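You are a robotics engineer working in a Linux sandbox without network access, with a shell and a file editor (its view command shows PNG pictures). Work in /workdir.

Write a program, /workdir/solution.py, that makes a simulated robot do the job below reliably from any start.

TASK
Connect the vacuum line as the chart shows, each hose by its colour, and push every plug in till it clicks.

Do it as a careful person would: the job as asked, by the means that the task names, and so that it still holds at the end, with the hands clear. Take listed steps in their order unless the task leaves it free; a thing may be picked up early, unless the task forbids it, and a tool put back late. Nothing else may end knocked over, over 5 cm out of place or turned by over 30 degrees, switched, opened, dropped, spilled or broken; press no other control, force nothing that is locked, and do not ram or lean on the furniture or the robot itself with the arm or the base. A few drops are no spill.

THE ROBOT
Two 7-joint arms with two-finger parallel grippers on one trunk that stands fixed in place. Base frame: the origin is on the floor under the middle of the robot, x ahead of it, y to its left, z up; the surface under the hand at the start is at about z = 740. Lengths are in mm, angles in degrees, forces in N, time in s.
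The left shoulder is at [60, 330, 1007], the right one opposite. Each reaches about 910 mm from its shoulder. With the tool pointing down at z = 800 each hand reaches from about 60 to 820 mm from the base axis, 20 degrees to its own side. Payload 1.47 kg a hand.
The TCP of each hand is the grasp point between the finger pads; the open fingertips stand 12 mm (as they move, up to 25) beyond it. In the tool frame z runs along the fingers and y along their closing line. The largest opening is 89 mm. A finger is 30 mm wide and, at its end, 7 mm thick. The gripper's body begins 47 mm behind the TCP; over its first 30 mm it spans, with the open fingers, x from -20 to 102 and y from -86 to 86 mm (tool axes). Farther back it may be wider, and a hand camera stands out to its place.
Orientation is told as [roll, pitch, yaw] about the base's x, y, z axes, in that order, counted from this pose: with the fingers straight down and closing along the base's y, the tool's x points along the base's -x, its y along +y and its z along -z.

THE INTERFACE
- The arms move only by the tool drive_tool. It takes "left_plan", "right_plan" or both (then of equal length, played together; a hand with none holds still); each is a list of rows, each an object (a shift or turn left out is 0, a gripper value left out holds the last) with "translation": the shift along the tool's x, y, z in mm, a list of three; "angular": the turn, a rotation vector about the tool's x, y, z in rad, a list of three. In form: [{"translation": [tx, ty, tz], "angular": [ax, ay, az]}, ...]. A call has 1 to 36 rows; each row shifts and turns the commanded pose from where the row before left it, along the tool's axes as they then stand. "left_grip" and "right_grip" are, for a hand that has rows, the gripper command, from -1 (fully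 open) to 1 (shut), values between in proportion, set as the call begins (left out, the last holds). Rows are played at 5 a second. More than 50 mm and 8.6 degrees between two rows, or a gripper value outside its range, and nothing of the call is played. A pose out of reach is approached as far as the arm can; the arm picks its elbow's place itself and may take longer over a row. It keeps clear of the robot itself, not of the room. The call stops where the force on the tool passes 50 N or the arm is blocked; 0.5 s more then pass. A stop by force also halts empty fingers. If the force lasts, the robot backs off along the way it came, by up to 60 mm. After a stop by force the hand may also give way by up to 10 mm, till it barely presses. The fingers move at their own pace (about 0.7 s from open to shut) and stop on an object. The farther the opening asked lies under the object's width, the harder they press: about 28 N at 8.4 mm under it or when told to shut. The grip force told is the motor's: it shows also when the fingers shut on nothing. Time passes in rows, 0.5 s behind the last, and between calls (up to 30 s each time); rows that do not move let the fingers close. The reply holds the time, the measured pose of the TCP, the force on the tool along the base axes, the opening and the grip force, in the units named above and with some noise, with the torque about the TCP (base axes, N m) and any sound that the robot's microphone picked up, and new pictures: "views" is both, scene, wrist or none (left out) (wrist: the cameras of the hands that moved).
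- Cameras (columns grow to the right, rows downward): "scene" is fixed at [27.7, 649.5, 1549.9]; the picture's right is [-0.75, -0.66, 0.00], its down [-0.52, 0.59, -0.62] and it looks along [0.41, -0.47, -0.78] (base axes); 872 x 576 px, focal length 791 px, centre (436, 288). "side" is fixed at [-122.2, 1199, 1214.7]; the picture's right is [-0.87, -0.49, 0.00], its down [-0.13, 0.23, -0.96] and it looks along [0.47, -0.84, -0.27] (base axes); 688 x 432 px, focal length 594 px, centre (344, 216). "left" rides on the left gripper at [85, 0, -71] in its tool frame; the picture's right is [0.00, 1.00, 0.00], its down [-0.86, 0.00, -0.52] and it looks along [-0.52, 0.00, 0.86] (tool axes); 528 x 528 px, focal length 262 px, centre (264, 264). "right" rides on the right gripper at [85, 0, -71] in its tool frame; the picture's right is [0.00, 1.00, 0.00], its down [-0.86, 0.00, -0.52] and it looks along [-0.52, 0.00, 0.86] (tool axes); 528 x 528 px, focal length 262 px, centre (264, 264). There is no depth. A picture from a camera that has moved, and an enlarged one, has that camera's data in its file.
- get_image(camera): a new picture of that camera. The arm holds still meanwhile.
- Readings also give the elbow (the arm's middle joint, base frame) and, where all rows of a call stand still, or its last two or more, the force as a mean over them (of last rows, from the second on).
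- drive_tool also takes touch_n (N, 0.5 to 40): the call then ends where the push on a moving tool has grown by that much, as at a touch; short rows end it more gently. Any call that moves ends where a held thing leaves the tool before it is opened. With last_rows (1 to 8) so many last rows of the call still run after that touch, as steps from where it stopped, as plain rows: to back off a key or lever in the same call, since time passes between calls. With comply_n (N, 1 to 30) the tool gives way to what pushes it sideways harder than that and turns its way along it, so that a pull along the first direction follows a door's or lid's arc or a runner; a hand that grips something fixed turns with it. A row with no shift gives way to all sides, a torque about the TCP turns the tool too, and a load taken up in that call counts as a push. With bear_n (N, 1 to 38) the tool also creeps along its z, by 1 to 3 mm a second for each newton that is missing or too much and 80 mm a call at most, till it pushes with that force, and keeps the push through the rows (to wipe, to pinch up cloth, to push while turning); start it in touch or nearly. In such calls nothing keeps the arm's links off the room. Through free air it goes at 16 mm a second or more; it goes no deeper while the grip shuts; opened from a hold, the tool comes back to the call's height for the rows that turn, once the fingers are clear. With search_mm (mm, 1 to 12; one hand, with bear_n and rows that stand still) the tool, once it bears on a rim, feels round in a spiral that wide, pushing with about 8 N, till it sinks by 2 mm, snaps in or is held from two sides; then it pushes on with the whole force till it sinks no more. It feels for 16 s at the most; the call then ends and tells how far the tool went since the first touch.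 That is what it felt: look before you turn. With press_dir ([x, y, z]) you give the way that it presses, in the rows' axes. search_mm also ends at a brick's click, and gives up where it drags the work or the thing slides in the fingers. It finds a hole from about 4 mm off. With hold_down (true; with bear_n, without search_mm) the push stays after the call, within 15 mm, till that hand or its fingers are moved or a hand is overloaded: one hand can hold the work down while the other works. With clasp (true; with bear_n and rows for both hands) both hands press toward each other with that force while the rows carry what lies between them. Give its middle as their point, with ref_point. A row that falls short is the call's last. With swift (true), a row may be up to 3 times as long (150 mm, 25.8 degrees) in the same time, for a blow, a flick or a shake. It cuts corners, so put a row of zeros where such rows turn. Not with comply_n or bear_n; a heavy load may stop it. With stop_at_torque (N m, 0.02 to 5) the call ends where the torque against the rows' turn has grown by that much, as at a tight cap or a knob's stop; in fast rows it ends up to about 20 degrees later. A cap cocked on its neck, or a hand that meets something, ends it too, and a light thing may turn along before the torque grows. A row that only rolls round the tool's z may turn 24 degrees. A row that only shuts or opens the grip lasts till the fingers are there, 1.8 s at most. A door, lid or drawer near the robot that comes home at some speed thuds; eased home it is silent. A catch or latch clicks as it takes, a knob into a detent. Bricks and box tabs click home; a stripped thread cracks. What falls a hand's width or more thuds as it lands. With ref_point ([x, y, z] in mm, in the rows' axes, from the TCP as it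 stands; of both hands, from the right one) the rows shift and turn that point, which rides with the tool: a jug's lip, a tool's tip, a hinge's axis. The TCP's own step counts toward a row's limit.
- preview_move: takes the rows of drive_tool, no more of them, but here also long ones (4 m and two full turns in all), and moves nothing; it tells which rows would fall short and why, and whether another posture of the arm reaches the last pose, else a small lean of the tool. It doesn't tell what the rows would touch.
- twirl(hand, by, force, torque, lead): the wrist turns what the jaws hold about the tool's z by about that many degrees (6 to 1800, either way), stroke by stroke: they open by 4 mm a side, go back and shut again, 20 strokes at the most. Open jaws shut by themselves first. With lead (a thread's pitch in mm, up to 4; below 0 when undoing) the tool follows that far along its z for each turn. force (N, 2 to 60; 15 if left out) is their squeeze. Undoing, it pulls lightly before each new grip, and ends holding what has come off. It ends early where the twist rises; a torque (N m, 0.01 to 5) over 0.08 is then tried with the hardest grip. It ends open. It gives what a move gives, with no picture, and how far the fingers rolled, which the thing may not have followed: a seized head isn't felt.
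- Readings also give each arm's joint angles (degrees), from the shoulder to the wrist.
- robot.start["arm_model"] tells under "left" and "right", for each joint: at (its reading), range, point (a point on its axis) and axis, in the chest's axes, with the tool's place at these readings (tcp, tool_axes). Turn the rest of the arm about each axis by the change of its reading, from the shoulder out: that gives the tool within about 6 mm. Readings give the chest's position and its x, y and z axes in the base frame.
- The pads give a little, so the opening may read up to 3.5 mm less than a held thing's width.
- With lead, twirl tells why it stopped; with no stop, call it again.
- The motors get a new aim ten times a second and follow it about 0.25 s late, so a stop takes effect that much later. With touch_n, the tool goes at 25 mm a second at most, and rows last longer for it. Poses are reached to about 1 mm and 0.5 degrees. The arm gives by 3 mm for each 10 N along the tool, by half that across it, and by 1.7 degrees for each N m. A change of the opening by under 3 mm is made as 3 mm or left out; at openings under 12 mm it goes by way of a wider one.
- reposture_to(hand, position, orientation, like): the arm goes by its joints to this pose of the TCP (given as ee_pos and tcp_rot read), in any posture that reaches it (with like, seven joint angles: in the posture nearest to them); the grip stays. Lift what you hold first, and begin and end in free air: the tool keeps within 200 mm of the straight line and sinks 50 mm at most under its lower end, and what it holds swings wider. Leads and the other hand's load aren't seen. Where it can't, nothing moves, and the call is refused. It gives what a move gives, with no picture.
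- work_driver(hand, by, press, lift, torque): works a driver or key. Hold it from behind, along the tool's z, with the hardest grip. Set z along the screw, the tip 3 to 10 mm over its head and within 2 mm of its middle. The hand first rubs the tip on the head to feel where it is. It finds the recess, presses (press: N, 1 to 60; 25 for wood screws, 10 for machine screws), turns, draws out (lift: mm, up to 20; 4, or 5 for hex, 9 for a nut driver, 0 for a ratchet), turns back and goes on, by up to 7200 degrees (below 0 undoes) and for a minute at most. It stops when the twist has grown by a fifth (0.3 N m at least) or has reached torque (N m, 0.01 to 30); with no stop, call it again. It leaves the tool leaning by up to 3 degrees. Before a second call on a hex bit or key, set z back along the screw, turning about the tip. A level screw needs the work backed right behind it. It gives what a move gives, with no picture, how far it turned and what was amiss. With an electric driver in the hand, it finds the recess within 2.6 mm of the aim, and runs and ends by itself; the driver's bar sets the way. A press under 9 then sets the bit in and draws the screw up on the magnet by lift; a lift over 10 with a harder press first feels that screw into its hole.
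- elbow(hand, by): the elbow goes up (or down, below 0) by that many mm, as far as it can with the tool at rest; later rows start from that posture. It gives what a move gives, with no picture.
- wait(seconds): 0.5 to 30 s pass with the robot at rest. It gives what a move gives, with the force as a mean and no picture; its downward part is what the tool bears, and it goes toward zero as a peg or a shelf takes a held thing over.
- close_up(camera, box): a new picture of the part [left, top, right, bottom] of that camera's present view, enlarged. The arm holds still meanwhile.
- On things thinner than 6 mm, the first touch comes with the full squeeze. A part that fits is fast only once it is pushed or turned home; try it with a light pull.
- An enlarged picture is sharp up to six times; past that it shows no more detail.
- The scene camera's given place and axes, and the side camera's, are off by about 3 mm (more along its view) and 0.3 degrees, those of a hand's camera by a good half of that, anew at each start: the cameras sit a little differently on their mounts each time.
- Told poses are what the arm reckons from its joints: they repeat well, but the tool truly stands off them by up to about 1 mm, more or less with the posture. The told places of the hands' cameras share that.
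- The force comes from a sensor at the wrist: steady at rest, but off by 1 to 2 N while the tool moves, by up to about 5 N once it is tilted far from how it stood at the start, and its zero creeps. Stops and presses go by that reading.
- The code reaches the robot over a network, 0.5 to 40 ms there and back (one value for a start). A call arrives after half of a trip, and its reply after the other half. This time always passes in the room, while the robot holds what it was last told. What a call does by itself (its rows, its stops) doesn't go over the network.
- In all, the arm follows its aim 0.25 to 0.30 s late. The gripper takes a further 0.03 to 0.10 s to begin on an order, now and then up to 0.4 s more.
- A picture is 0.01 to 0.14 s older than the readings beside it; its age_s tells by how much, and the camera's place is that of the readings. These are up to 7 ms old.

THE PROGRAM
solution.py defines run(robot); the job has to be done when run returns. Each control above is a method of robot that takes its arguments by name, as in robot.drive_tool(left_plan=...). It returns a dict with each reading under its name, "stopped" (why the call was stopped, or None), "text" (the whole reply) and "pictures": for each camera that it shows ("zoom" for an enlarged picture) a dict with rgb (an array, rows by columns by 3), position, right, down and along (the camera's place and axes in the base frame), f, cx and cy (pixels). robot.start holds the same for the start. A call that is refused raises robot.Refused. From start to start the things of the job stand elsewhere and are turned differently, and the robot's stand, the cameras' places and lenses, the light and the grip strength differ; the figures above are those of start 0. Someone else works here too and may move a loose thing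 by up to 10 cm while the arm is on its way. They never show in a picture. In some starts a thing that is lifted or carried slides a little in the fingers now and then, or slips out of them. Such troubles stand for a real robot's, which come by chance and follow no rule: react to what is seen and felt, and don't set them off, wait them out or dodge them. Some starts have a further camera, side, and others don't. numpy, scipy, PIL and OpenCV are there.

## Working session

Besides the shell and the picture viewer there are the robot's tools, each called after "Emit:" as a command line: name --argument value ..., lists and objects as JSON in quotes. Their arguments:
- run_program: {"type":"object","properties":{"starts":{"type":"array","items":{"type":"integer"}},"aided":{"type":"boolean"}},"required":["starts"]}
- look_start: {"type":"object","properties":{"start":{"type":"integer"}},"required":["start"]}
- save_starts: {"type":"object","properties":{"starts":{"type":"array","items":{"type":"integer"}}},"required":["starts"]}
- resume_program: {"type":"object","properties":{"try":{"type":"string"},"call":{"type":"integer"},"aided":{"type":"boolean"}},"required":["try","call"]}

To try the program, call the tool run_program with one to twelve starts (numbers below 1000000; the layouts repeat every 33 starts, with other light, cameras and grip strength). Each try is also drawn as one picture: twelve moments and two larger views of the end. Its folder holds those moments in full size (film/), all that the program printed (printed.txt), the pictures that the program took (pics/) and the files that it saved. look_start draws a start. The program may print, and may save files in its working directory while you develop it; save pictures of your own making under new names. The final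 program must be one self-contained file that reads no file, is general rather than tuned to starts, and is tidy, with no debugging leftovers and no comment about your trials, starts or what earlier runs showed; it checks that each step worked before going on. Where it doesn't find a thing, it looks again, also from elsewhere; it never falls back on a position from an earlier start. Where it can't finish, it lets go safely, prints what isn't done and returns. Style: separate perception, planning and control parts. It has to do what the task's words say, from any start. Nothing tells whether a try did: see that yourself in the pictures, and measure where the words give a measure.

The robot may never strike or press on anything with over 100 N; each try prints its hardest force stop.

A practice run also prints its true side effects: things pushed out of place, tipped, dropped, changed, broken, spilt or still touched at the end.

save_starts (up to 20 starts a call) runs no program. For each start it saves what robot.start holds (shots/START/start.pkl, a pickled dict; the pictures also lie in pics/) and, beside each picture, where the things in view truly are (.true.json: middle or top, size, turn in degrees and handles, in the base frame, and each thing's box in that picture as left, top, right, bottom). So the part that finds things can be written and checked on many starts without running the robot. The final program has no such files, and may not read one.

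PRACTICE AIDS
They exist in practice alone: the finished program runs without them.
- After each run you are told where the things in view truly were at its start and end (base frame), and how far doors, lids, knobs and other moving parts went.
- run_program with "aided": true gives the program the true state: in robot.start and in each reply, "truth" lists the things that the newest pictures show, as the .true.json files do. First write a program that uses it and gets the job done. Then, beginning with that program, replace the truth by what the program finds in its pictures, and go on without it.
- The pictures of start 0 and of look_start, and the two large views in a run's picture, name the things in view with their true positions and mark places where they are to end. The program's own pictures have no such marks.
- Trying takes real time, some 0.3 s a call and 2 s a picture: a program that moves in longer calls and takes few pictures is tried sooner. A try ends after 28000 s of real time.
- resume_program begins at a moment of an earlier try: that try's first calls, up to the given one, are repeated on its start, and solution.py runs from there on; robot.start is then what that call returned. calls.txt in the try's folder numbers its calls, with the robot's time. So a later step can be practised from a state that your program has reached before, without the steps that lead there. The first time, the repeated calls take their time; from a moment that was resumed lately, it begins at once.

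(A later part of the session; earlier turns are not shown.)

```bash
cd /workdir && cat src/50_kinematics.py src/60_plan.py
```

```text
# ======================================================================================
# Planning
# ======================================================================================

BEST_HOLD = 22.0        # how far behind its shoulder a plug is best held for the push
LAST_HOLD = 30.0        # and how far at the most
HOSE_HOLD = 62.0        # and where its bare hose is held
ENOUGH_ROOM = 3.5       # around the fingers where they close
BUNDLE_RADIUS = 16.0    # takes in a hose and another one that runs along it or is twisted round it
ELBOW_ROOM = 80.0       # how far beyond the ends of the socket row an elbow is free to go
HOVER_HEIGHT = 220.0    # of the TCP over the bench: clear of all the devices
CARRY_HEIGHT = 54.0     # of a held plug's underside: over the plugs that are in
LEANS = (8, 13, 18, 23, 28)     # of the fingers toward the panels
ROLLS = (0, -8, 8, -16, 16)     # of the tool about a plug's pin


# ---- the arms

class Kinematics:
    """One arm's geometry, from the model that the robot tells."""
    SHOULDER, ELBOW, WRIST = 0, 3, 5

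    def __init__(self, model, chest):
        self.rest = np.array(model["at"], float)
        self.low, self.high = np.array(model["range"], float).T
        self.points = chest.apply(model["point"])
        self.axes = np.array(model["axis"], float) @ chest.axes.T
        self.tool = chest @ Pose(np.array(model["tcp"], float), np.array(model["tool_axes"], float).T)
        self.shoulder, elbow, wrist = self.points[[self.SHOULDER, self.ELBOW, self.WRIST]]
        self.sense = np.sign(self.axes[self.SHOULDER, 2])   # one arm is the mirror image of the other
        self.length = np.linalg.norm(elbow - self.shoulder) + np.linalg.norm(wrist - elbow)
        self.wrist_in_tool = self.tool.local(wrist)

    def forward(self, joints):
        """The tool's pose, and the place and the axis of each joint."""
        turns = Rotation.from_rotvec(self.axes * np.radians(joints - self.rest)[:, None]).as_matrix()
        part, places, axes = Pose(np.zeros(3), np.eye(3)), [], []
        for turn, point, axis in zip(turns, self.points, self.axes):
            places.append(part.apply(point))
            axes.append(part.axes @ axis)
            part = part @ Pose(point - turn @ point, turn)
        return part @ self.tool, np.array(places), np.array(axes)

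    def elbow(self, joints):
        return self.forward(joints)[1][self.ELBOW]

    def spare_reach(self, tool):
        """How much farther the arm could stretch at this pose of the tool."""
        shoulder = tool.local(self.shoulder)
        across = np.hypot(*shoulder[:2]) - np.hypot(*self.wrist_in_tool[:2])
        return self.length - np.hypot(across, shoulder[2] - self.wrist_in_tool[2])

    def spare_turn(self, postures):
        """How near any joint comes to an end of its range."""
        return np.minimum(postures - self.low, self.high - postures).min()

    def bearing(self, place):
        """The yaw at which a place lies from the shoulder."""
        return yaw_of(place - self.shoulder)

    def solve(self, tool, swing=0.0):
        """The posture for a pose of the tool with the elbow up and swung this far to the left; or None."""
        def residuals(joints):
            pose, places, _ = self.forward(joints)
            left = (places[self.ELBOW] - self.shoulder) @ heading(self.bearing(places[self.WRIST]) + 90)
            return np.r_[pose.place - tool.place, 200 * (pose.axes - tool.axes).ravel(), 0.1 * (left - swing)]

        bearing, twist, facing = self.sense * np.array([self.bearing(tool.place), np.clip(swing, -70, 70),
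                                                        yaw_of(tool.axes[:, 0])])
        guess = [bearing + twist, 0.25 * abs(swing), -twist, 100, 0, 80, bearing - facing]
        fit = least_squares(residuals, guess, max_nfev=60)
        joints = wrap(fit.x)
        if abs(joints[2]) > 110:    # the shoulder gives the same posture when it is turned over
            joints[:3] = wrap(joints[:3] * [1, -1, 1] + [180, 0, 180])
        return joints if np.linalg.norm(fit.fun) < 2 and self.spare_turn(joints) > 3 else None

    def follow(self, joints, targets):
        """The postures on the straight ways from pose to pose: the arm turns its joints as little as can be."""
        postures = [joints]
        for target, steps in product(targets, range(6, 0, -1)):
            tool, places, axes = self.forward(postures[-1])
            way = np.r_[target.place - tool.place, Rotation.from_matrix(target.axes @ tool.axes.T).as_rotvec()]
            jacobian = np.hstack([np.cross(axes, tool.place - places), axes]).T
            postures.append(postures[-1] + np.degrees(np.linalg.pinv(jacobian) @ way) / steps)
        return np.array(postures)


# ---- poses and routes

def grasp_pose(point, yaw, lean, floor):
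    """The tool with its fingers on both sides of `point` and their lowest corner on `floor`."""
    axes = tool_pose(point, yaw, lean).axes
    height = floor - (axes @ [FINGER_WIDTH / 2, 0, FINGERTIP])[2]
    front = (axes @ [-FINGER_WIDTH / 2, 0, FINGERTIP]) @ heading(yaw)
    place = point + (FINGER_WIDTH / 2 - front) * heading(yaw)
    return Pose(np.array([place[0], place[1], height]), axes)


def aiming_pose(held, tip, yaw):
    """The tool with the pin of a plug at `tip`, as level as may be. `held` is the plug in the tool's frame."""
    level = np.degrees(np.arctan2(held.axes[2, 0], -held.axes[0, 0]))
    pose = tool_pose(tip, yaw, np.clip(level, LEANS[0] - 6, LEANS[-1] + 6))
    return pose.moved(tip - (pose @ held).apply([PIN_LENGTH, 0, 0]))


def hover_pose(kinematics, point, yaw, bench):
    """High over a point, with the camera as nearly straight above it as the arm's reach allows."""
    above = np.array([point[0], point[1], bench.top + HOVER_HEIGHT])
    poses = [tool_pose(above + ahead * heading(yaw), yaw, lean)
             for ahead, lean in ((50, 0), (25, 0), (0, 0), (0, 10), (0, 20), (-30, 25))]
    return next((pose for pose in poses if kinematics.spare_reach(pose) > 15), poses[-1])


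def relaxed_pose(kinematics, place, yaw, lean=0.0):
    """A pose at `place`, as near to this yaw as the wrist rolls with the elbow up, and its posture."""
    bearing = kinematics.bearing(place)
    pose = tool_pose(place, bearing - kinematics.sense * max(kinematics.sense * (bearing - yaw), 12), lean)
    return pose, kinematics.solve(pose)


@dataclass
class Route:
    """How an arm takes a plug and brings it to its socket without running a joint to its end."""
    hand: str
    lean: float
    hover: Pose
    joints: np.ndarray
    cost: float


def awkwardness(kinematics, postures, bench):
    """The cost of a run of postures.

    A joint at its end makes the arm throw its elbow out, and beside the bench there may be a wall.
    """
    places = bench.pose.local([kinematics.shoulder] + [kinematics.elbow(joints) for joints in postures[::3]])
    out = abs(places[:, 1]).max() - max(np.ptp(bench.row) / 2 + ELBOW_ROOM, abs(places[0, 1]) + 10)
    spare = kinematics.spare_turn(postures)
    if spare < 3:
        return np.inf
    return 0.02 * abs(np.diff(postures, axis=0)).sum() + max(0.0, 20 - spare) ** 2 / 3 + max(0.0, out / 10) ** 2


def best_roll(kinematics, bench, postures, push, pin, rolls):
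    """The least cost of going on from these postures to a push, and the roll about the pin that gives it."""
    inward = heading(bench.yaw)
    options = []
    for roll in rolls:
        rolled = push.turned(pin, inward, roll)
        onward = kinematics.follow(postures[-1], [rolled.moved(25 * UP - 35 * inward), rolled, rolled.moved(70 * UP)])
        cost = 0.4 * abs(roll) + awkwardness(kinematics, np.vstack([postures, onward]), bench)
        options.append((cost if kinematics.spare_reach(rolled) > 5 else np.inf, roll))
    return min(options)


def plan_routes(arms, bench, leans, rolls, start, start_yaw, goal, goal_yaw):
    """The ways to carry something from `start` to `goal`, push on there and rise again."""
    routes = []
    for hand, kinematics in arms.items():
        hover = hover_pose(kinematics, start, start_yaw, bench)
        for lean in leans:
            take = grasp_pose(start, start_yaw, lean, bench.top)
            push = grasp_pose(goal + 15 * heading(goal_yaw), goal_yaw, lean, goal[2] - BODY_RADIUS)
            spare = min(kinematics.spare_reach(take), kinematics.spare_reach(push))
            if spare > 8:
                break
        else:
            continue
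        for swing in range(-180, 181, 30):
            joints = kinematics.solve(hover, swing)
            if joints is not None:
                taking = kinematics.follow(joints, [take.moved(150 * UP), take, take.moved(CARRY_HEIGHT * UP)])
                cost, _ = best_roll(kinematics, bench, taking, push, goal, rolls)
                routes.append(Route(hand, lean, hover, joints, cost + lean + 0.08 * abs(swing) - 0.03 * spare))
    return [route for route in routes if route.cost < np.inf]


# ---- holds

def safe_leans(place, yaw, filled):
    """The leans at which the hand, down on the bench, keeps off the devices and the plugs at `filled`."""
    knuckles = laid(patch((-20, 18), (-42, 42), 6), place, yaw)
    if any(((knuckles[:, 0] > -BODY_LENGTH - BOOT_LENGTH) & (abs(knuckles[:, 1] - y) < 11)).any() for y in filled):
        return []
    corners = [(-15, 22, FINGERTIP, -3), (15, 22, FINGERTIP, -3), (-20, 70, -47, -3),
               (-38, 45, -80, 8), (120, 70, -47, -3)]
    points, limits = np.hsplit(np.vstack([corners, np.multiply(corners, [1, -1, 1, 1])]), [3])
    return [lean for lean in LEANS if (grasp_pose(np.r_[place, 0], yaw, lean, 0).apply(points)[:, :1] < limits).all()]


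@dataclass
class Hold:
    """Where the fingers can close on a plug or its hose, `back` behind the shoulder, in the bench's frame.

    If there is too little room for them to come down there, they do so at `landing`.
    """
    back: float
    place: np.ndarray
    yaw: float
    width: float
    room: float
    leans: list
    landing: "Hold" = None

    @property
    def opening(self):
        return max(14.0, self.width + 2 * np.clip(self.room - 2, 2.5, 6))


class Access:
    """How the fingers can get at a loose plug, with the sockets in `seated` filled."""

    def __init__(self, plug, wiring, seated):
        self.plug = plug
        self.filled = plug.plan.bench.row[sorted(seated)]
        self.line = trace_hose(plug)
        self.free = free_room(plug, self.line, [wiring[socket] for socket in seated])
        self.holds = []
        for index in range(2, len(self.line) - 2):
            back, place = (index + 0.5) * LINE_STEP, self.line[index]
            front = back - FINGER_WIDTH / 2 - 2
            yaw = plug.yaw if front < BODY_LENGTH else yaw_of(self.line[index - 2] - self.line[index + 2])
            radius = (BODY_RADIUS if front < BODY_LENGTH else
                      BOOT_RADII[0] if front < BODY_LENGTH + BOOT_LENGTH else HOSE_RADIUS)
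            leans = safe_leans(place, yaw, self.filled)
            if leans:
                self.holds.append(Hold(back, place, yaw, 2 * radius, self.room(place, yaw, radius), leans))

    def room(self, place, yaw, radius=BODY_RADIUS):
        """The gap between the fingers, shut on something of this radius, and all else; below 0, the overlap."""
        across = radius + FINGER_THICKNESS
        footprint = patch((-FINGER_WIDTH / 2, FINGER_WIDTH / 2 - 2), (-across, across), 2)
        if radius == BUNDLE_RADIUS:
            footprint = footprint[abs(footprint[:, 1]) > radius]
        gaps = self.plug.plan.at(self.free, laid(footprint, place, yaw))
        return np.maximum(gaps.min(-1), 0) - 40 * (gaps < 0).mean(-1)

    def push_hold(self):
        """A free hold from which the plug can be pushed in, or None."""
        holds = [hold for hold in self.holds if hold.back <= LAST_HOLD and hold.room >= ENOUGH_ROOM]
        return max(holds, key=lambda hold: min(hold.room, 7) - ((hold.back - BEST_HOLD) / 6) ** 2, default=None)

    def tight_hold(self, whim):
        """A hold for the push that the fingers can edge their way to from a free place close by, or None."""
        options = []
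        for hold in [hold for hold in self.holds if hold.back <= LAST_HOLD]:
            landings = [other for other in self.holds if 0 < other.back - hold.back < 45]
            shifts = [(ahead, 0) for ahead in range(4, 30, 4)] + [(0, left) for left in range(-12, 13, 3) if left]
            places = laid(np.array(shifts), hold.place, hold.yaw)
            landings += [replace(hold, back=hold.back - shift[0], place=place) for shift, place in zip(shifts, places)]
            for landing in [landing for landing in landings if self.room(landing.place, landing.yaw) >= ENOUGH_ROOM]:
                leans = [lean for lean in safe_leans(landing.place, landing.yaw, self.filled) if lean in hold.leans]
                effort = np.linalg.norm(landing.place - hold.place) / (3 if landing.back == hold.back else 8)
                if leans:
                    options.append((effort + ((hold.back - BEST_HOLD) / 8) ** 2 + whim(),
                                    replace(hold, leans=leans, landing=landing)))
        return min(options, key=lambda option: option[0])[1] if options else None

    def way_out(self, hold):
        """How far the plug has to be drawn back till nothing lies over or close to its front."""
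        ahead = np.arange(min(-12.0, FINGER_WIDTH / 2 - (hold.landing or hold).back), PIN_LENGTH + 5)
        covered = ahead[self.plug.plan.at(self.free, self.plug.along(ahead)) < 7]
        return ahead[-1] + 4 - covered.min() if len(covered) else 0.0

    def bundle_pull(self):
        """If another hose is twisted round this one: a hold on both, and the shift that leaves room before the pins."""
        holds = [hold for hold in self.holds if abs(hold.back - HOSE_HOLD - 15) < 20]
        if not holds or self.plug.place[0] < -50 or max(hold.room for hold in holds) > 0:
            return None
        hold = max((replace(hold, width=2 * BUNDLE_RADIUS, room=self.room(hold.place, hold.yaw, BUNDLE_RADIUS))
                    for hold in holds), key=lambda hold: hold.room)
        return (hold, np.array([-90 - self.plug.place[0], 0])) if hold.room > 0 else None

    def best_pull(self, back, wanted, shadow, whim):
        """The hold, best this far `back`, and the shift, best `wanted` long, that most likely free the plug."""
        def drawback(hold):
            return abs(hold.back - back) / 25 - min(hold.room, ENOUGH_ROOM + 1)

        holds, options = [], []
        for hold in sorted(self.holds, key=drawback):
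            if len(holds) < 3 and all(abs(hold.back - other.back) > FINGER_WIDTH for other in holds):
                holds.append(hold)
                risk = drawback(hold) + 2 * max(0.0, ENOUGH_ROOM - hold.room) + 3 * whim()
                options += [(risk + cost + max(0.0, wanted - np.linalg.norm(shift)) / 10, hold, shift)
                            for cost, shift in self.pulls(hold, shadow)]
        return min(options, key=lambda option: option[0])[1:] if options else None

    def pulls(self, hold, shadow):
        """The shifts that are possible from one hold, each with its cost; `shadow` rates where the plug ends."""
        trailing = np.clip((hold.back - BODY_LENGTH - BOOT_LENGTH) / 50, 0, 1)
        grip = int(BEST_HOLD / LINE_STEP)
        outermost = 50 - min(self.plug.plan.bench.depth, 320)
        for turn, distance in product(range(-75, 76, 15), range(20, 131, 10)):
            path = hold.place - np.outer(np.arange(0, distance + 1, LINE_STEP), heading(hold.yaw + turn)[:2])
            if path[-1, 0] < outermost or not safe_leans(path[-1], hold.yaw, self.filled):
                continue
            shift = path[-1] - path[0]
            track = np.vstack([self.line[:int(hold.back / LINE_STEP)], path, path[1:] + shift])[len(path) - 1:]
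            cost = distance / 50 + (1 + 2 * trailing) * (turn / 60) ** 2
            cost -= np.minimum(self.room(path, hold.yaw, hold.width / 2), 0).sum() / 5
            for place, yaw, chance in ((self.line[grip] + shift, self.plug.yaw, 1 - trailing / 2),
                                       (track[grip], yaw_of(track[0] - track[grip]), trailing / 2)):
                cramped = LEANS[1] not in safe_leans(place, yaw, self.filled)
                cost += chance * (3 * shadow(place) + 15 * cramped - min(self.room(place, yaw), 14))
            yield cost, shift


# ---- the order of the plugs

def shadow_of(row, wiring, socket, place):
    """How badly a plug whose middle is at `place` will be covered by the hose that goes into a socket."""
    other = next(index for index, colour in enumerate(wiring) if colour == wiring[socket] and index != socket)
    half_span = (row[other] - row[socket]) / 2
    angles = np.linspace(0, np.pi / 2, 20)
    out = np.r_[0, 20, BODY_LENGTH + BOOT_LENGTH + (2 * HOSE_LENGTH / np.pi - abs(half_span)) * np.sin(angles)]
    aside = np.r_[0, 0, half_span * (1 - np.cos(angles))]
    gaps = [np.hypot(out + place[0], row[socket] + bent * aside - place[1]).min() for bent in (0, 1)]
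    return np.interp(gaps, (25, 50), (1, 0)).mean() * np.interp(-place[0], (70, 150), (4, 1))


def assign_sockets(plugs, wiring, seated, row):
    """The socket for each loose plug: the left one of a hose's plugs gets the left socket."""
    sockets = {}
    for colour in set(wiring):
        empty = [socket for socket, wanted in enumerate(wiring) if wanted == colour and socket not in seated]
        own = sorted((plug for plug in plugs if plug.colour == colour), key=lambda plug: -plug.along(-60)[1])
        if len(own) < len(empty):
            empty.sort(key=lambda socket: sum(abs(row[socket] - plug.place[1]) for plug in own))
        sockets.update(zip(own, empty))
    return sockets


@dataclass
class Step:
    """A plug to be put into its socket or, with `aside`, only to be drawn out of another hose's way."""
    plug: Plug
    socket: int
    aside: bool = False


def next_step(plugs, wiring, seated, tries):
    """Take first what lies free and whose hose will cover no other loose plug."""
    row = plugs[0].plan.bench.row
    sockets = assign_sockets(plugs, wiring, seated, row)
    steps = []
    for plug, socket in sockets.items():
        blocked = Access(plug, wiring, seated).push_hold() is None
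        covers = sum(shadow_of(row, wiring, socket, other.along(-BEST_HOLD)) for other in sockets if other is not plug)
        covered = max((shadow_of(row, wiring, other, plug.along(-BEST_HOLD)) for other in sockets.values()
                       if other != socket), default=0)
        begun = any(wiring[other] == plug.colour for other in seated)
        cost = 2 * blocked + 0.45 * tries[socket] ** 1.5 - plug.place[0] / 1000
        steps.append((cost + covers - 0.8 * begun, Step(plug, socket)))
        if covered > 1.5 and not begun:
            steps.append((cost + 2.4 - 0.2 * covered, Step(plug, socket, aside=True)))
    return min(steps, key=lambda step: step[0])[1]
```

```bash
cd /workdir && cat src/80_job.py
```

```text
# ---- the work

class GiveUp(Exception):
    """The job can't go on."""


class Setback(Exception):
    """A step didn't work; the job goes on with empty hands and a new look."""


class Worker:
    """One arm's work down among the hoses."""

    def __init__(self, arm, bench, wiring):
        self.arm, self.bench, self.wiring = arm, bench, wiring
        self.inward = heading(bench.yaw)
        self.held = None    # the pose of the plug between the fingers, in the tool's frame
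        self.roll = 0.0     # of the tool about the pin, during the push

    def descend(self, grasp, opening, height):
        """Bring the fingers from above to this height over a grasp pose."""
        arm, above = self.arm, grasp.moved(110 * UP)
        arm.move(above.moved(40 * UP), above, opening=opening)
        if not arm.is_at(above) or arm.move(grasp.moved(height * UP), step=5, touch_n=3)["stopped"]:
            raise Setback("the fingers' way down is barred")

    def touch_down(self, grasp, doubt=4.0):
        """Lower the fingers slowly till they touch. Returns how far over the grasp pose that is."""
        if not self.arm.move(grasp.moved(-doubt * UP), step=1.5, touch_n=3)["stopped"]:
            raise Setback("the bench top was not felt")
        return self.arm.pose.place[2] - grasp.place[2]

    def let_go(self):
        """Open the fingers. A bent hose may spring crosswise between them and cling there.

        So, on the bench and where the devices leave room for it, they lift off and open all the way.
        """
        arm = self.arm
        if arm.reading("finger_force") > 3:
            arm.grip(max(arm.opening + 12, RELEASE_OPENING))
        out, _, height = self.bench.pose.local(arm.pose.place)
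        if height < 50 and out + 50 * abs(arm.pose.axes[:, 1] @ self.inward) < -85:
            arm.move(arm.pose.moved(2 * BODY_RADIUS * UP), step=5, touch_n=4)
            arm.grip(FULL_OPENING)

    def withdraw(self):
        """Let go, rise out from between the hoses and open wide. A hose that still clings is given slack."""
        arm = self.arm
        self.let_go()
        for force in (4, 4, 6, 6, 15):
            low = arm.pose
            rise = self.bench.top + 125 - low.place[2]
            if rise < 10 or not arm.move(low.moved(rise * UP - 4 * self.inward), step=5, touch_n=force)["stopped"]:
                break
            arm.move(low.moved(8 * UP + 15 * unit(arm.force * [1, 1, 0] - 0.1 * self.inward)), step=5, touch_n=12)
        out, _, height = self.bench.pose.local(arm.pose.place)
        unwound = arm.pose.turned(arm.pose.place, UP, arm.joints[-1] - np.clip(arm.joints[-1], -145, 145))
        arm.move(unwound.moved((HOVER_HEIGHT + 20 - height) * UP - max(out + 100, 0) * self.inward))
        arm.grip(FULL_OPENING)

    def edge_in(self, landing, grasp, opening):
        """Come down half over the plug, nudge aside what lies next to it, and shove it off that if need be."""
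        arm, height, away = self.arm, 2 * BODY_RADIUS, unit(landing.place - grasp.place)
        self.descend(landing, opening, height + 3)
        for shove in (1.5, 7, 13):
            shoved = grasp.moved(shove * away)
            arm.move(shoved.moved((height + 2.7) * UP), step=3, touch_n=5)
            height = self.touch_down(shoved)
            if height < 2:
                break
        return height

    def take(self, hold, lean):
        """Close the fingers on a hold. Where it is cramped, they may come to rest on a hose beside it."""
        arm, bench = self.arm, self.bench
        landing, grasp = (grasp_pose(bench.point(spot.place), spot.yaw + bench.yaw, lean, bench.top)
                          for spot in (hold.landing or hold, hold))
        if hold.landing and hold.landing.back == hold.back:
            height = self.edge_in(landing, grasp, hold.opening)
        else:
            self.descend(landing, hold.opening, 7)
            if hold.landing and arm.move(landing.moved(3 * UP), grasp.moved(3 * UP), step=3, touch_n=4)["stopped"]:
                raise Setback("the fingers did not slide along to the plug")
            height = self.touch_down(grasp)
        if height > (3 if hold.back <= LAST_HOLD and hold.room >= ENOUGH_ROOM else 8):
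            raise Setback("the fingers did not get down to the bench")
        arm.grip(0)
        if not HOSE_RADIUS / 2 < arm.opening < hold.width + 8:
            raise Setback("the fingers closed on something else")
        self.held = grasp_pose(np.array([-hold.back, 0, 0]), 0, lean, height - BODY_RADIUS).inverse()

    def drag(self, shift):
        """Draw what is held along the bench, easing off if it catches, and leave it there."""
        arm, start = self.arm, self.arm.pose
        shift = self.bench.pose.axes @ [*shift, 0]
        end = start.moved(shift)
        if arm.move(start.moved(4 * UP), end.moved(4 * UP), end.moved(2 * UP), step=5, touch_n=5)["stopped"]:
            arm.move(start.moved(0.7 * (arm.pose.place - start.place)), step=5)
        arm.grip(FULL_OPENING / 2)

    def look_between_fingers(self):
        """See anew how the plug sits between the fingers, if it still does. Returns the view."""
        arm = self.arm
        view = arm.look_at(arm.pose.apply([-15, 0, 17]), 85)
        plug = find_held_plug(view, arm.pose @ self.held) if arm.holds_plug else None
        if plug is None:
            raise Setback("no plug shows between the fingers")
        self.held = arm.pose.inverse() @ plug
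        return view

    def rolled(self, pose, socket):
        return pose.turned(self.bench.rings[socket], self.inward, self.roll)

    def before(self, socket, distance, height=0.0):
        """The tool's pose with the held plug's pin at this distance from a socket."""
        tip = self.bench.rings[socket] - distance * self.inward + height * UP
        return self.rolled(aiming_pose(self.held, tip, self.bench.yaw), socket)

    def choose_roll(self, via, push, socket):
        """Find the roll with which the joints stay best within their range on the way to a push."""
        kinematics = self.arm.kinematics
        postures = kinematics.follow(self.arm.joints, via)
        cost, self.roll = best_roll(kinematics, self.bench, postures, push, self.bench.rings[socket], ROLLS)
        if cost == np.inf:
            raise Setback("the arm does not get to the socket from here")

    def plug_in(self, way_out, socket):
        """Draw the held plug back by `way_out`, carry it to its socket and push it home; or else lay it back."""
        arm = self.arm
        self.look_between_fingers()
        passed = [arm.pose.moved(3 * UP)]
        out = passed[0].moved(way_out * heading(yaw_of(arm.pose.axes[:, 0])))
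        too_near = max(0.0, (out.place - self.before(socket, STAND_OFF).place) @ self.inward)
        high = out.moved((CARRY_HEIGHT - 3) * UP - too_near * self.inward)
        self.choose_roll([out, high], self.before(socket, -PIN_LENGTH - 5), socket)
        over = self.before(socket, STAND_OFF).moved((CARRY_HEIGHT + BODY_RADIUS - SOCKET_HEIGHT) * UP)
        try:
            for pose in (out, high, over, self.before(socket, STAND_OFF, -LOOK_DROP)):
                if arm.move(pose, step=5, touch_n=7)["stopped"] or not arm.is_at(pose) or not arm.holds_plug:
                    raise Setback("the plug was caught or lost on the way")
                passed.append(pose)
            self.insert(socket)
        except Setback:
            if arm.opening > HOSE_RADIUS:
                arm.move(passed.pop(), step=4, touch_n=40)
                arm.move(arm.pose, *passed[::-1], step=5, touch_n=7)
            raise

    def aim(self, socket):
        """Bring the pin in line with the socket, by how both show in one picture."""
        arm = self.arm
        for _ in range(3):
            view = self.look_between_fingers()
            if plug_colour(view, arm.pose @ self.held) not in (self.wiring[socket], None):
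                raise Setback("the plug has the wrong colour")
            ring = find_ring(view, self.bench.rings[socket], self.bench.yaw)
            if ring is not None:
                self.bench.rings[socket] = ring
                if arm.is_at(self.before(socket, STAND_OFF, -LOOK_DROP), 6, 5):
                    break
            arm.move(self.before(socket, STAND_OFF + 3, -LOOK_DROP), step=4, touch_n=7)
        arm.move(self.before(socket, 6), step=4, touch_n=7)

    def insert(self, socket):
        """Put the held plug into the socket before it; the second time, feel for the hole."""
        arm = self.arm
        for feel in (False, True):
            self.aim(socket)
            clicks = arm.link.clicks
            arm.move(self.before(socket, -PIN_LENGTH / 2), step=2, touch_n=6)
            if feel and self.gap(socket) > PIN_LENGTH - 3:
                arm.play([{}] * 5, bear_n=10, press_dir=(self.inward @ arm.pose.axes).tolist(), search_mm=5)
            if self.press_home(socket, clicks):
                return
            arm.move(self.before(socket, 6), self.before(socket, STAND_OFF, -LOOK_DROP), step=3, touch_n=40)
        raise Setback("the plug did not click")

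    def gap(self, socket):
        """The way that the held plug has still to go."""
        return (self.bench.rings[socket] - self.arm.pose.apply(self.held.place)) @ self.inward

    def finger_gap(self, socket):
        """The way that the fingertips can go till they meet the panel."""
        return (self.bench.rings[socket] - self.arm.pose.apply([-FINGER_WIDTH / 2, 0, FINGERTIP])) @ self.inward

    def press_home(self, socket, clicks):
        """Push the plug to its seat. Returns whether it clicked.

        If the fingers come up against the panel, or the pin is in without a click, it is taken anew and pushed again.
        """
        arm = self.arm
        for most in (34, 41, 41):
            arm.press(self.inward, most, self.finger_gap(socket) - 0.5, clicks)
            if arm.link.clicks > clicks and self.finger_gap(socket) > 1.5:
                break
            self.look_between_fingers()
            if self.gap(socket) > PIN_LENGTH - 5:
                break
            arm.grip(2 * BODY_RADIUS + 7)
            self.grip_in_socket(socket, self.gap(socket), max(LEANS[0], lean_of(arm.pose)))
        return arm.link.clicks > clicks

    def grip_in_socket(self, socket, gap, lean):
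        """Close the fingers on a plug that sticks in its socket but stands out by `gap`."""
        arm = self.arm
        plug = Pose(self.bench.rings[socket] - gap * self.inward, frame(self.bench.yaw))
        grasp = grasp_pose(plug.apply([-BEST_HOLD, 0, 0]), self.bench.yaw, lean, plug.place[2] - BODY_RADIUS - 3)
        from_above = not arm.is_at(grasp, 60, 180)
        if from_above:
            self.choose_roll([], grasp, socket)
        grasp, plug = self.rolled(grasp, socket), self.rolled(plug, socket)
        if from_above:
            arm.move(grasp.moved(120 * plug.axes[:, 2]), grasp.moved(80 * plug.axes[:, 2]), opening=RELEASE_OPENING)
        arm.move(grasp, step=4, touch_n=5)
        if not arm.is_at(grasp):
            raise Setback("the fingers did not get round the plug")
        arm.grip(0)
        self.held = arm.pose.inverse() @ plug
        self.look_between_fingers()


class Job:
    """The whole job, with both arms."""

    def __init__(self, robot):
        self.link = Link(robot)
        self.arms = {hand: Arm(self.link, hand) for hand in ("left", "right")}
        self.bench = None
        self.wiring = ()
        self.seated = set()
        self.tries = Counter()
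        self.stubborn = set()   # the sockets whose plug is to be drawn elsewhere before the next try
        self.socket = None      # the one that is being worked on
        self.random = np.random.default_rng(0)

    def whim(self):
        """A little chance in each choice about a plug that gives trouble, so that a failure is not just repeated."""
        return self.random.normal() * np.clip(self.tries[self.socket] - 1, 0, 2)

    # ---- getting to know the place

    def survey(self):
        """Find the sockets, from several places if need be. Returns the views that show them."""
        arms = sorted(self.arms.values(), key=lambda arm: arm.side * arm.pose.place[1])
        earlier = {arm: [arm.lens] for arm in arms}
        for ahead, aside in ((400, 200), (520, 230), (330, 260), (620, 200)):
            views = []
            for arm in arms:
                place = np.array([ahead, aside * arm.side, NOMINAL_BENCH + WATCH_HEIGHT + 20])
                arm.reposture(*relaxed_pose(arm.kinematics, place, 0, 20))
            for arm in arms:
                earlier[arm].append(View(self.link.call("get_image", camera=arm.hand)["pictures"][arm.hand]))
                offset = camera_offset(earlier[arm], arm.pose, arm.opening)
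                if offset is not None:
                    arm.camera_offset = offset
                size = arm.lens.rgb.shape[0]
                views += [arm.zoom((column, 0.44 * size), 0.53 * size) for column in (0, size)]
            rough = find_bench(views)
            self.bench = rough and find_bench(views, rough.yaw)
            if self.bench and len(self.bench.rings) == SOCKET_COUNT:
                return views
        raise GiveUp("the sockets were not all found")

    def read_wiring(self):
        """Read from the chart which colour belongs into each socket, from several places if need be."""
        for hand, place, lean in (("left", (-40, 40, 340), 40), ("right", (-40, -40, 340), 40),
                                  ("left", (-80, 200, 300), 50), ("right", (-80, -200, 300), 50)):
            arm = self.arms[hand]
            self.make_way(arm, [self.bench.pose.apply(place)])
            arm.reposture(*relaxed_pose(arm.kinematics, self.bench.pose.apply(place), self.bench.yaw, lean))
            diagram = find_diagram(arm.look())
            for shift in (2, 0, -2) if diagram else ():
                middles, size = diagram
                view = arm.zoom(middles.mean(0) + [shift * size, 0], 12 * size)
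                enlarged = find_diagram(view)
                self.wiring = enlarged and read_chart(view, *enlarged)
                if self.wiring:
                    return
        raise GiveUp("the chart could not be read")

    def touch_bench(self):
        """Feel for the bench top at a bare spot. Returns how much higher it is than was seen."""
        plans = self.overview()
        self.bench.depth = min(self.bench.depth, bench_depth(plans))
        arm, bench = self.arms["left"], self.bench
        place = bare_spot(plans[0], bench.pose.local(arm.pose.place)[:2])
        spot = bench.point(place)
        yaw = arm.kinematics.bearing(spot) - 30 * arm.kinematics.sense
        worker, lean = self.hover(LEANS, place, yaw - bench.yaw, spot, yaw - bench.yaw)
        grasp = grasp_pose(spot, yaw, lean, bench.top)
        worker.descend(grasp, 26, 18)
        return worker.touch_down(grasp, doubt=15)

    def measure_bench(self, views):
        """Place the sockets anew with the felt height of the bench. An early touch may be a hose: it is repeated."""
        highest = 0.0
        for _ in range(4):
            try:
                height = self.touch_bench()
            except Setback:
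                continue
            finally:
                self.clear_hands()
            if height < highest + 2.5:
                self.bench = self.bench.with_top(self.bench.top + height, views)
                return
            highest = height
        raise GiveUp("the bench top was not felt")

    # ---- looking

    def watch(self, arm, aside):
        """Put a hand high over the bench, this far to its own side of the middle."""
        place = self.bench.point([-165, arm.side * aside], WATCH_HEIGHT)
        arm.reposture(*relaxed_pose(arm.kinematics, place, self.bench.yaw))

    def watch_with_both(self, aside):
        for arm in sorted(self.arms.values(), key=lambda arm: arm.side * self.bench.pose.local(arm.pose.place)[1]):
            self.watch(arm, aside)

    def make_way(self, arm, places):
        """Put the other hand well aside of the places where this one is to work."""
        other = next(other for other in self.arms.values() if other is not arm)
        self.watch(other, np.clip(330 + max(other.side * self.bench.pose.local(places)[:, 1]), WATCH_POSTS[0], 500))

    def overview(self, aside=WATCH_POSTS[0], closely=False):
        """Maps of the bench from both hands."""
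        self.watch_with_both(aside)
        return [Map(view, self.bench) for arm in self.arms.values()
                for view in (arm.look_closely() if closely else [arm.look()])]

    def sockets_of(self, colour):
        return {socket for socket, wanted in enumerate(self.wiring) if wanted == colour}

    def loose_plugs_in(self, plan, colour):
        return [plug for plug in find_plugs(plan, colour)
                if not any(plug.is_in(socket) for socket in self.sockets_of(colour) & self.seated)]

    def find_loose_plugs(self):
        """The plugs that are still to go in. If some don't show clearly, look again from elsewhere."""
        sightings = {colour: [] for colour in set(self.wiring) if self.sockets_of(colour) - self.seated}
        for aside in WATCH_POSTS:
            plans = self.overview(aside, closely=aside != WATCH_POSTS[0])
            plugs = []
            for colour, seen in sightings.items():
                seen += [plug for plan in plans for plug in self.loose_plugs_in(plan, colour)]
                plugs += distinct(seen)[:len(self.sockets_of(colour) - self.seated)]
            clear = [plug for plug in plugs if plug.score > CLEAR_PLUG]
            if len(clear) + len(self.seated) == SOCKET_COUNT:
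                break
        return clear or plugs

    def look_down(self, arm, plug):
        """The plug as the hand over it sees it now."""
        def distance(seen):
            return np.linalg.norm(seen.place - plug.place) + abs(wrap(seen.yaw - plug.yaw))

        view = arm.zoom((arm.lens.centre[0], 0), 0.57 * arm.lens.rgb.shape[0])
        seen = min(self.loose_plugs_in(Map(view, self.bench), plug.colour), key=distance, default=None)
        if seen is None or distance(seen) > 55:
            raise Setback("the plug is no longer where it was seen")
        return Access(seen, self.wiring, self.seated)

    def gap_at(self, arm, socket):
        """How far the plug in a socket stands out, as this hand sees it; None if no plug shows there."""
        ring = self.bench.rings[socket]
        return plug_gap(arm.look_at(ring - BODY_LENGTH / 2 * heading(self.bench.yaw), 130), ring, self.bench.yaw)

    def inspect(self, sockets):
        """Strike those sockets off the done ones whose plug isn't home. Returns those where it is half in."""
        doubtful, half_in = set(sockets), set()
        for aside in WATCH_POSTS:
            self.watch_with_both(aside)
            for socket in sorted(doubtful):
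                ring = self.bench.rings[socket]
                nearest = min(self.arms.values(), key=lambda arm: np.linalg.norm(arm.pose.place - ring))
                gap = self.gap_at(nearest, socket)
                if gap is not None and gap <= FLUSH and socket in self.seated:
                    doubtful.remove(socket)
                elif gap is not None:
                    half_in.add(socket)
            if not doubtful & self.seated:
                break
        self.seated -= doubtful
        return sorted(half_in & doubtful)

    # ---- steps

    def hover(self, leans, start, start_yaw, goal, goal_yaw, rolls=(0,)):
        """Bring the hand that suits this carry over its start (in the bench's frame). Returns it and its lean."""
        bench = self.bench
        start = bench.point(start)
        routes = plan_routes({hand: arm.kinematics for hand, arm in self.arms.items()}, bench, leans, rolls,
                             start, start_yaw + bench.yaw, goal, goal_yaw + bench.yaw)
        for route in routes:
            route.cost += 0.01 * abs(route.joints - self.arms[route.hand].joints).sum() + 3 * self.whim()
        for route in sorted(routes, key=lambda route: route.cost):
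            arm = self.arms[route.hand]
            self.make_way(arm, [start, goal, route.hover.place])
            if arm.reposture(route.hover, route.joints):
                return Worker(arm, bench, self.wiring), route.lean
        raise Setback("no hand reaches the plug")

    def pull_free(self, step):
        """Draw a plug along the bench to where it lies free and no hose will come to cover it."""
        bench, plug = self.bench, step.plug
        others = [socket for socket in range(SOCKET_COUNT) if socket not in self.seated and socket != step.socket]

        def shadow(place):
            return step.aside * max((shadow_of(bench.row, self.wiring, other, place) for other in others), default=0)

        self.stubborn.discard(step.socket)
        behind = plug.along(-80)
        worker, _ = self.hover(LEANS, behind, plug.yaw, bench.point(behind), plug.yaw)
        back, length = BEST_HOLD if step.aside else HOSE_HOLD, 20 + 15 * (self.tries[step.socket] % 7)
        access = self.look_down(worker.arm, plug)
        pull = (self.whim() >= 0 and access.bundle_pull()) or access.best_pull(back, length, shadow, self.whim)
        if pull is None:
            raise Setback("there is no place to take the hose")
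        hold, shift = pull
        worker, lean = self.hover(hold.leans, hold.place, hold.yaw, bench.point(hold.place + shift), hold.yaw)
        worker.take(hold, lean)
        worker.drag(shift)

    def connect(self, step):
        """Put one plug in. If it can't be taken for that, or has failed again and again, it is drawn free first."""
        bench, plug = self.bench, step.plug
        if step.aside or step.socket in self.stubborn:
            return self.pull_free(step)
        self.stubborn.add(step.socket)
        leans = safe_leans(plug.along(-BEST_HOLD - 4), plug.yaw, bench.row[sorted(self.seated)]) or LEANS
        goal = bench.rings[step.socket] - BEST_HOLD * heading(bench.yaw)
        worker, least = self.hover(leans, plug.along(-BEST_HOLD), plug.yaw, goal, 0, ROLLS)
        access = self.look_down(worker.arm, plug)
        hold = access.push_hold() or access.tight_hold(self.whim)
        if hold is None:
            return self.pull_free(step)
        worker.take(hold, next((lean for lean in hold.leans if lean >= least), hold.leans[-1]))
        if self.tries[step.socket] < 2:
            self.stubborn.discard(step.socket)
        worker.plug_in(access.way_out(hold), step.socket)
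        self.seated.add(step.socket)
        self.stubborn.discard(step.socket)

    def press_again(self, socket):
        """Push home a plug that sticks half in its socket, if a closer look shows one there."""
        place = np.array([-BODY_LENGTH, self.bench.row[socket]])
        worker, lean = self.hover(LEANS, place, 0, self.bench.point(place + [10, 0], SOCKET_HEIGHT), 0, ROLLS)
        gap = self.gap_at(worker.arm, socket)
        if gap is None:
            return
        worker.grip_in_socket(socket, gap, lean)
        if not worker.press_home(socket, self.link.clicks):
            worker.arm.move(worker.before(socket, STAND_OFF + 10), step=3, touch_n=40)
            worker.insert(socket)
        self.seated.add(socket)

    def clear_hands(self):
        """Let go with any hand that is low or not open, and raise it."""
        for arm in self.arms.values() if self.bench else ():
            if arm.pose.place[2] < self.bench.top + HOVER_HEIGHT - 30 or arm.opening < FULL_OPENING - 10:
                Worker(arm, self.bench, self.wiring).withdraw()

    def run(self):
        """Take one step at a time, each after a new look, till all plugs have clicked and are seen to be home."""
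        views = self.survey()
        self.read_wiring()
        self.measure_bench(views)
        failed = []
        for _ in range(MOST_STEPS):
            doubted = range(SOCKET_COUNT) if len(self.seated) == SOCKET_COUNT else failed
            half_in = self.inspect(doubted) if doubted else []
            if len(self.seated) == SOCKET_COUNT:
                return
            if half_in:
                self.socket, action = half_in[0], partial(self.press_again, half_in[0])
            else:
                plugs = self.find_loose_plugs()
                if not plugs:
                    raise GiveUp("a plug was not found")
                step = next_step(plugs, self.wiring, self.seated, self.tries)
                self.socket, action = step.socket, partial(self.connect, step)
            try:
                action()
                failed = []
            except (Setback, self.link.robot.Refused):
                failed = [self.socket]
            self.tries[self.socket] += 1
            self.clear_hands()
        raise GiveUp("too many steps went wrong")


def run(robot):
    """Do the job. Whatever stops it early, the hands let go and what is left is told."""
    job = Job(robot)
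    try:
        job.run()
    except Exception as reason:
        missing = [str(socket + 1) for socket in range(SOCKET_COUNT) if socket not in job.seated]
        print(f"Not done: {reason}. Sockets, counted from the left, with no plug home: {', '.join(missing)}.")
        job.clear_hands()
```

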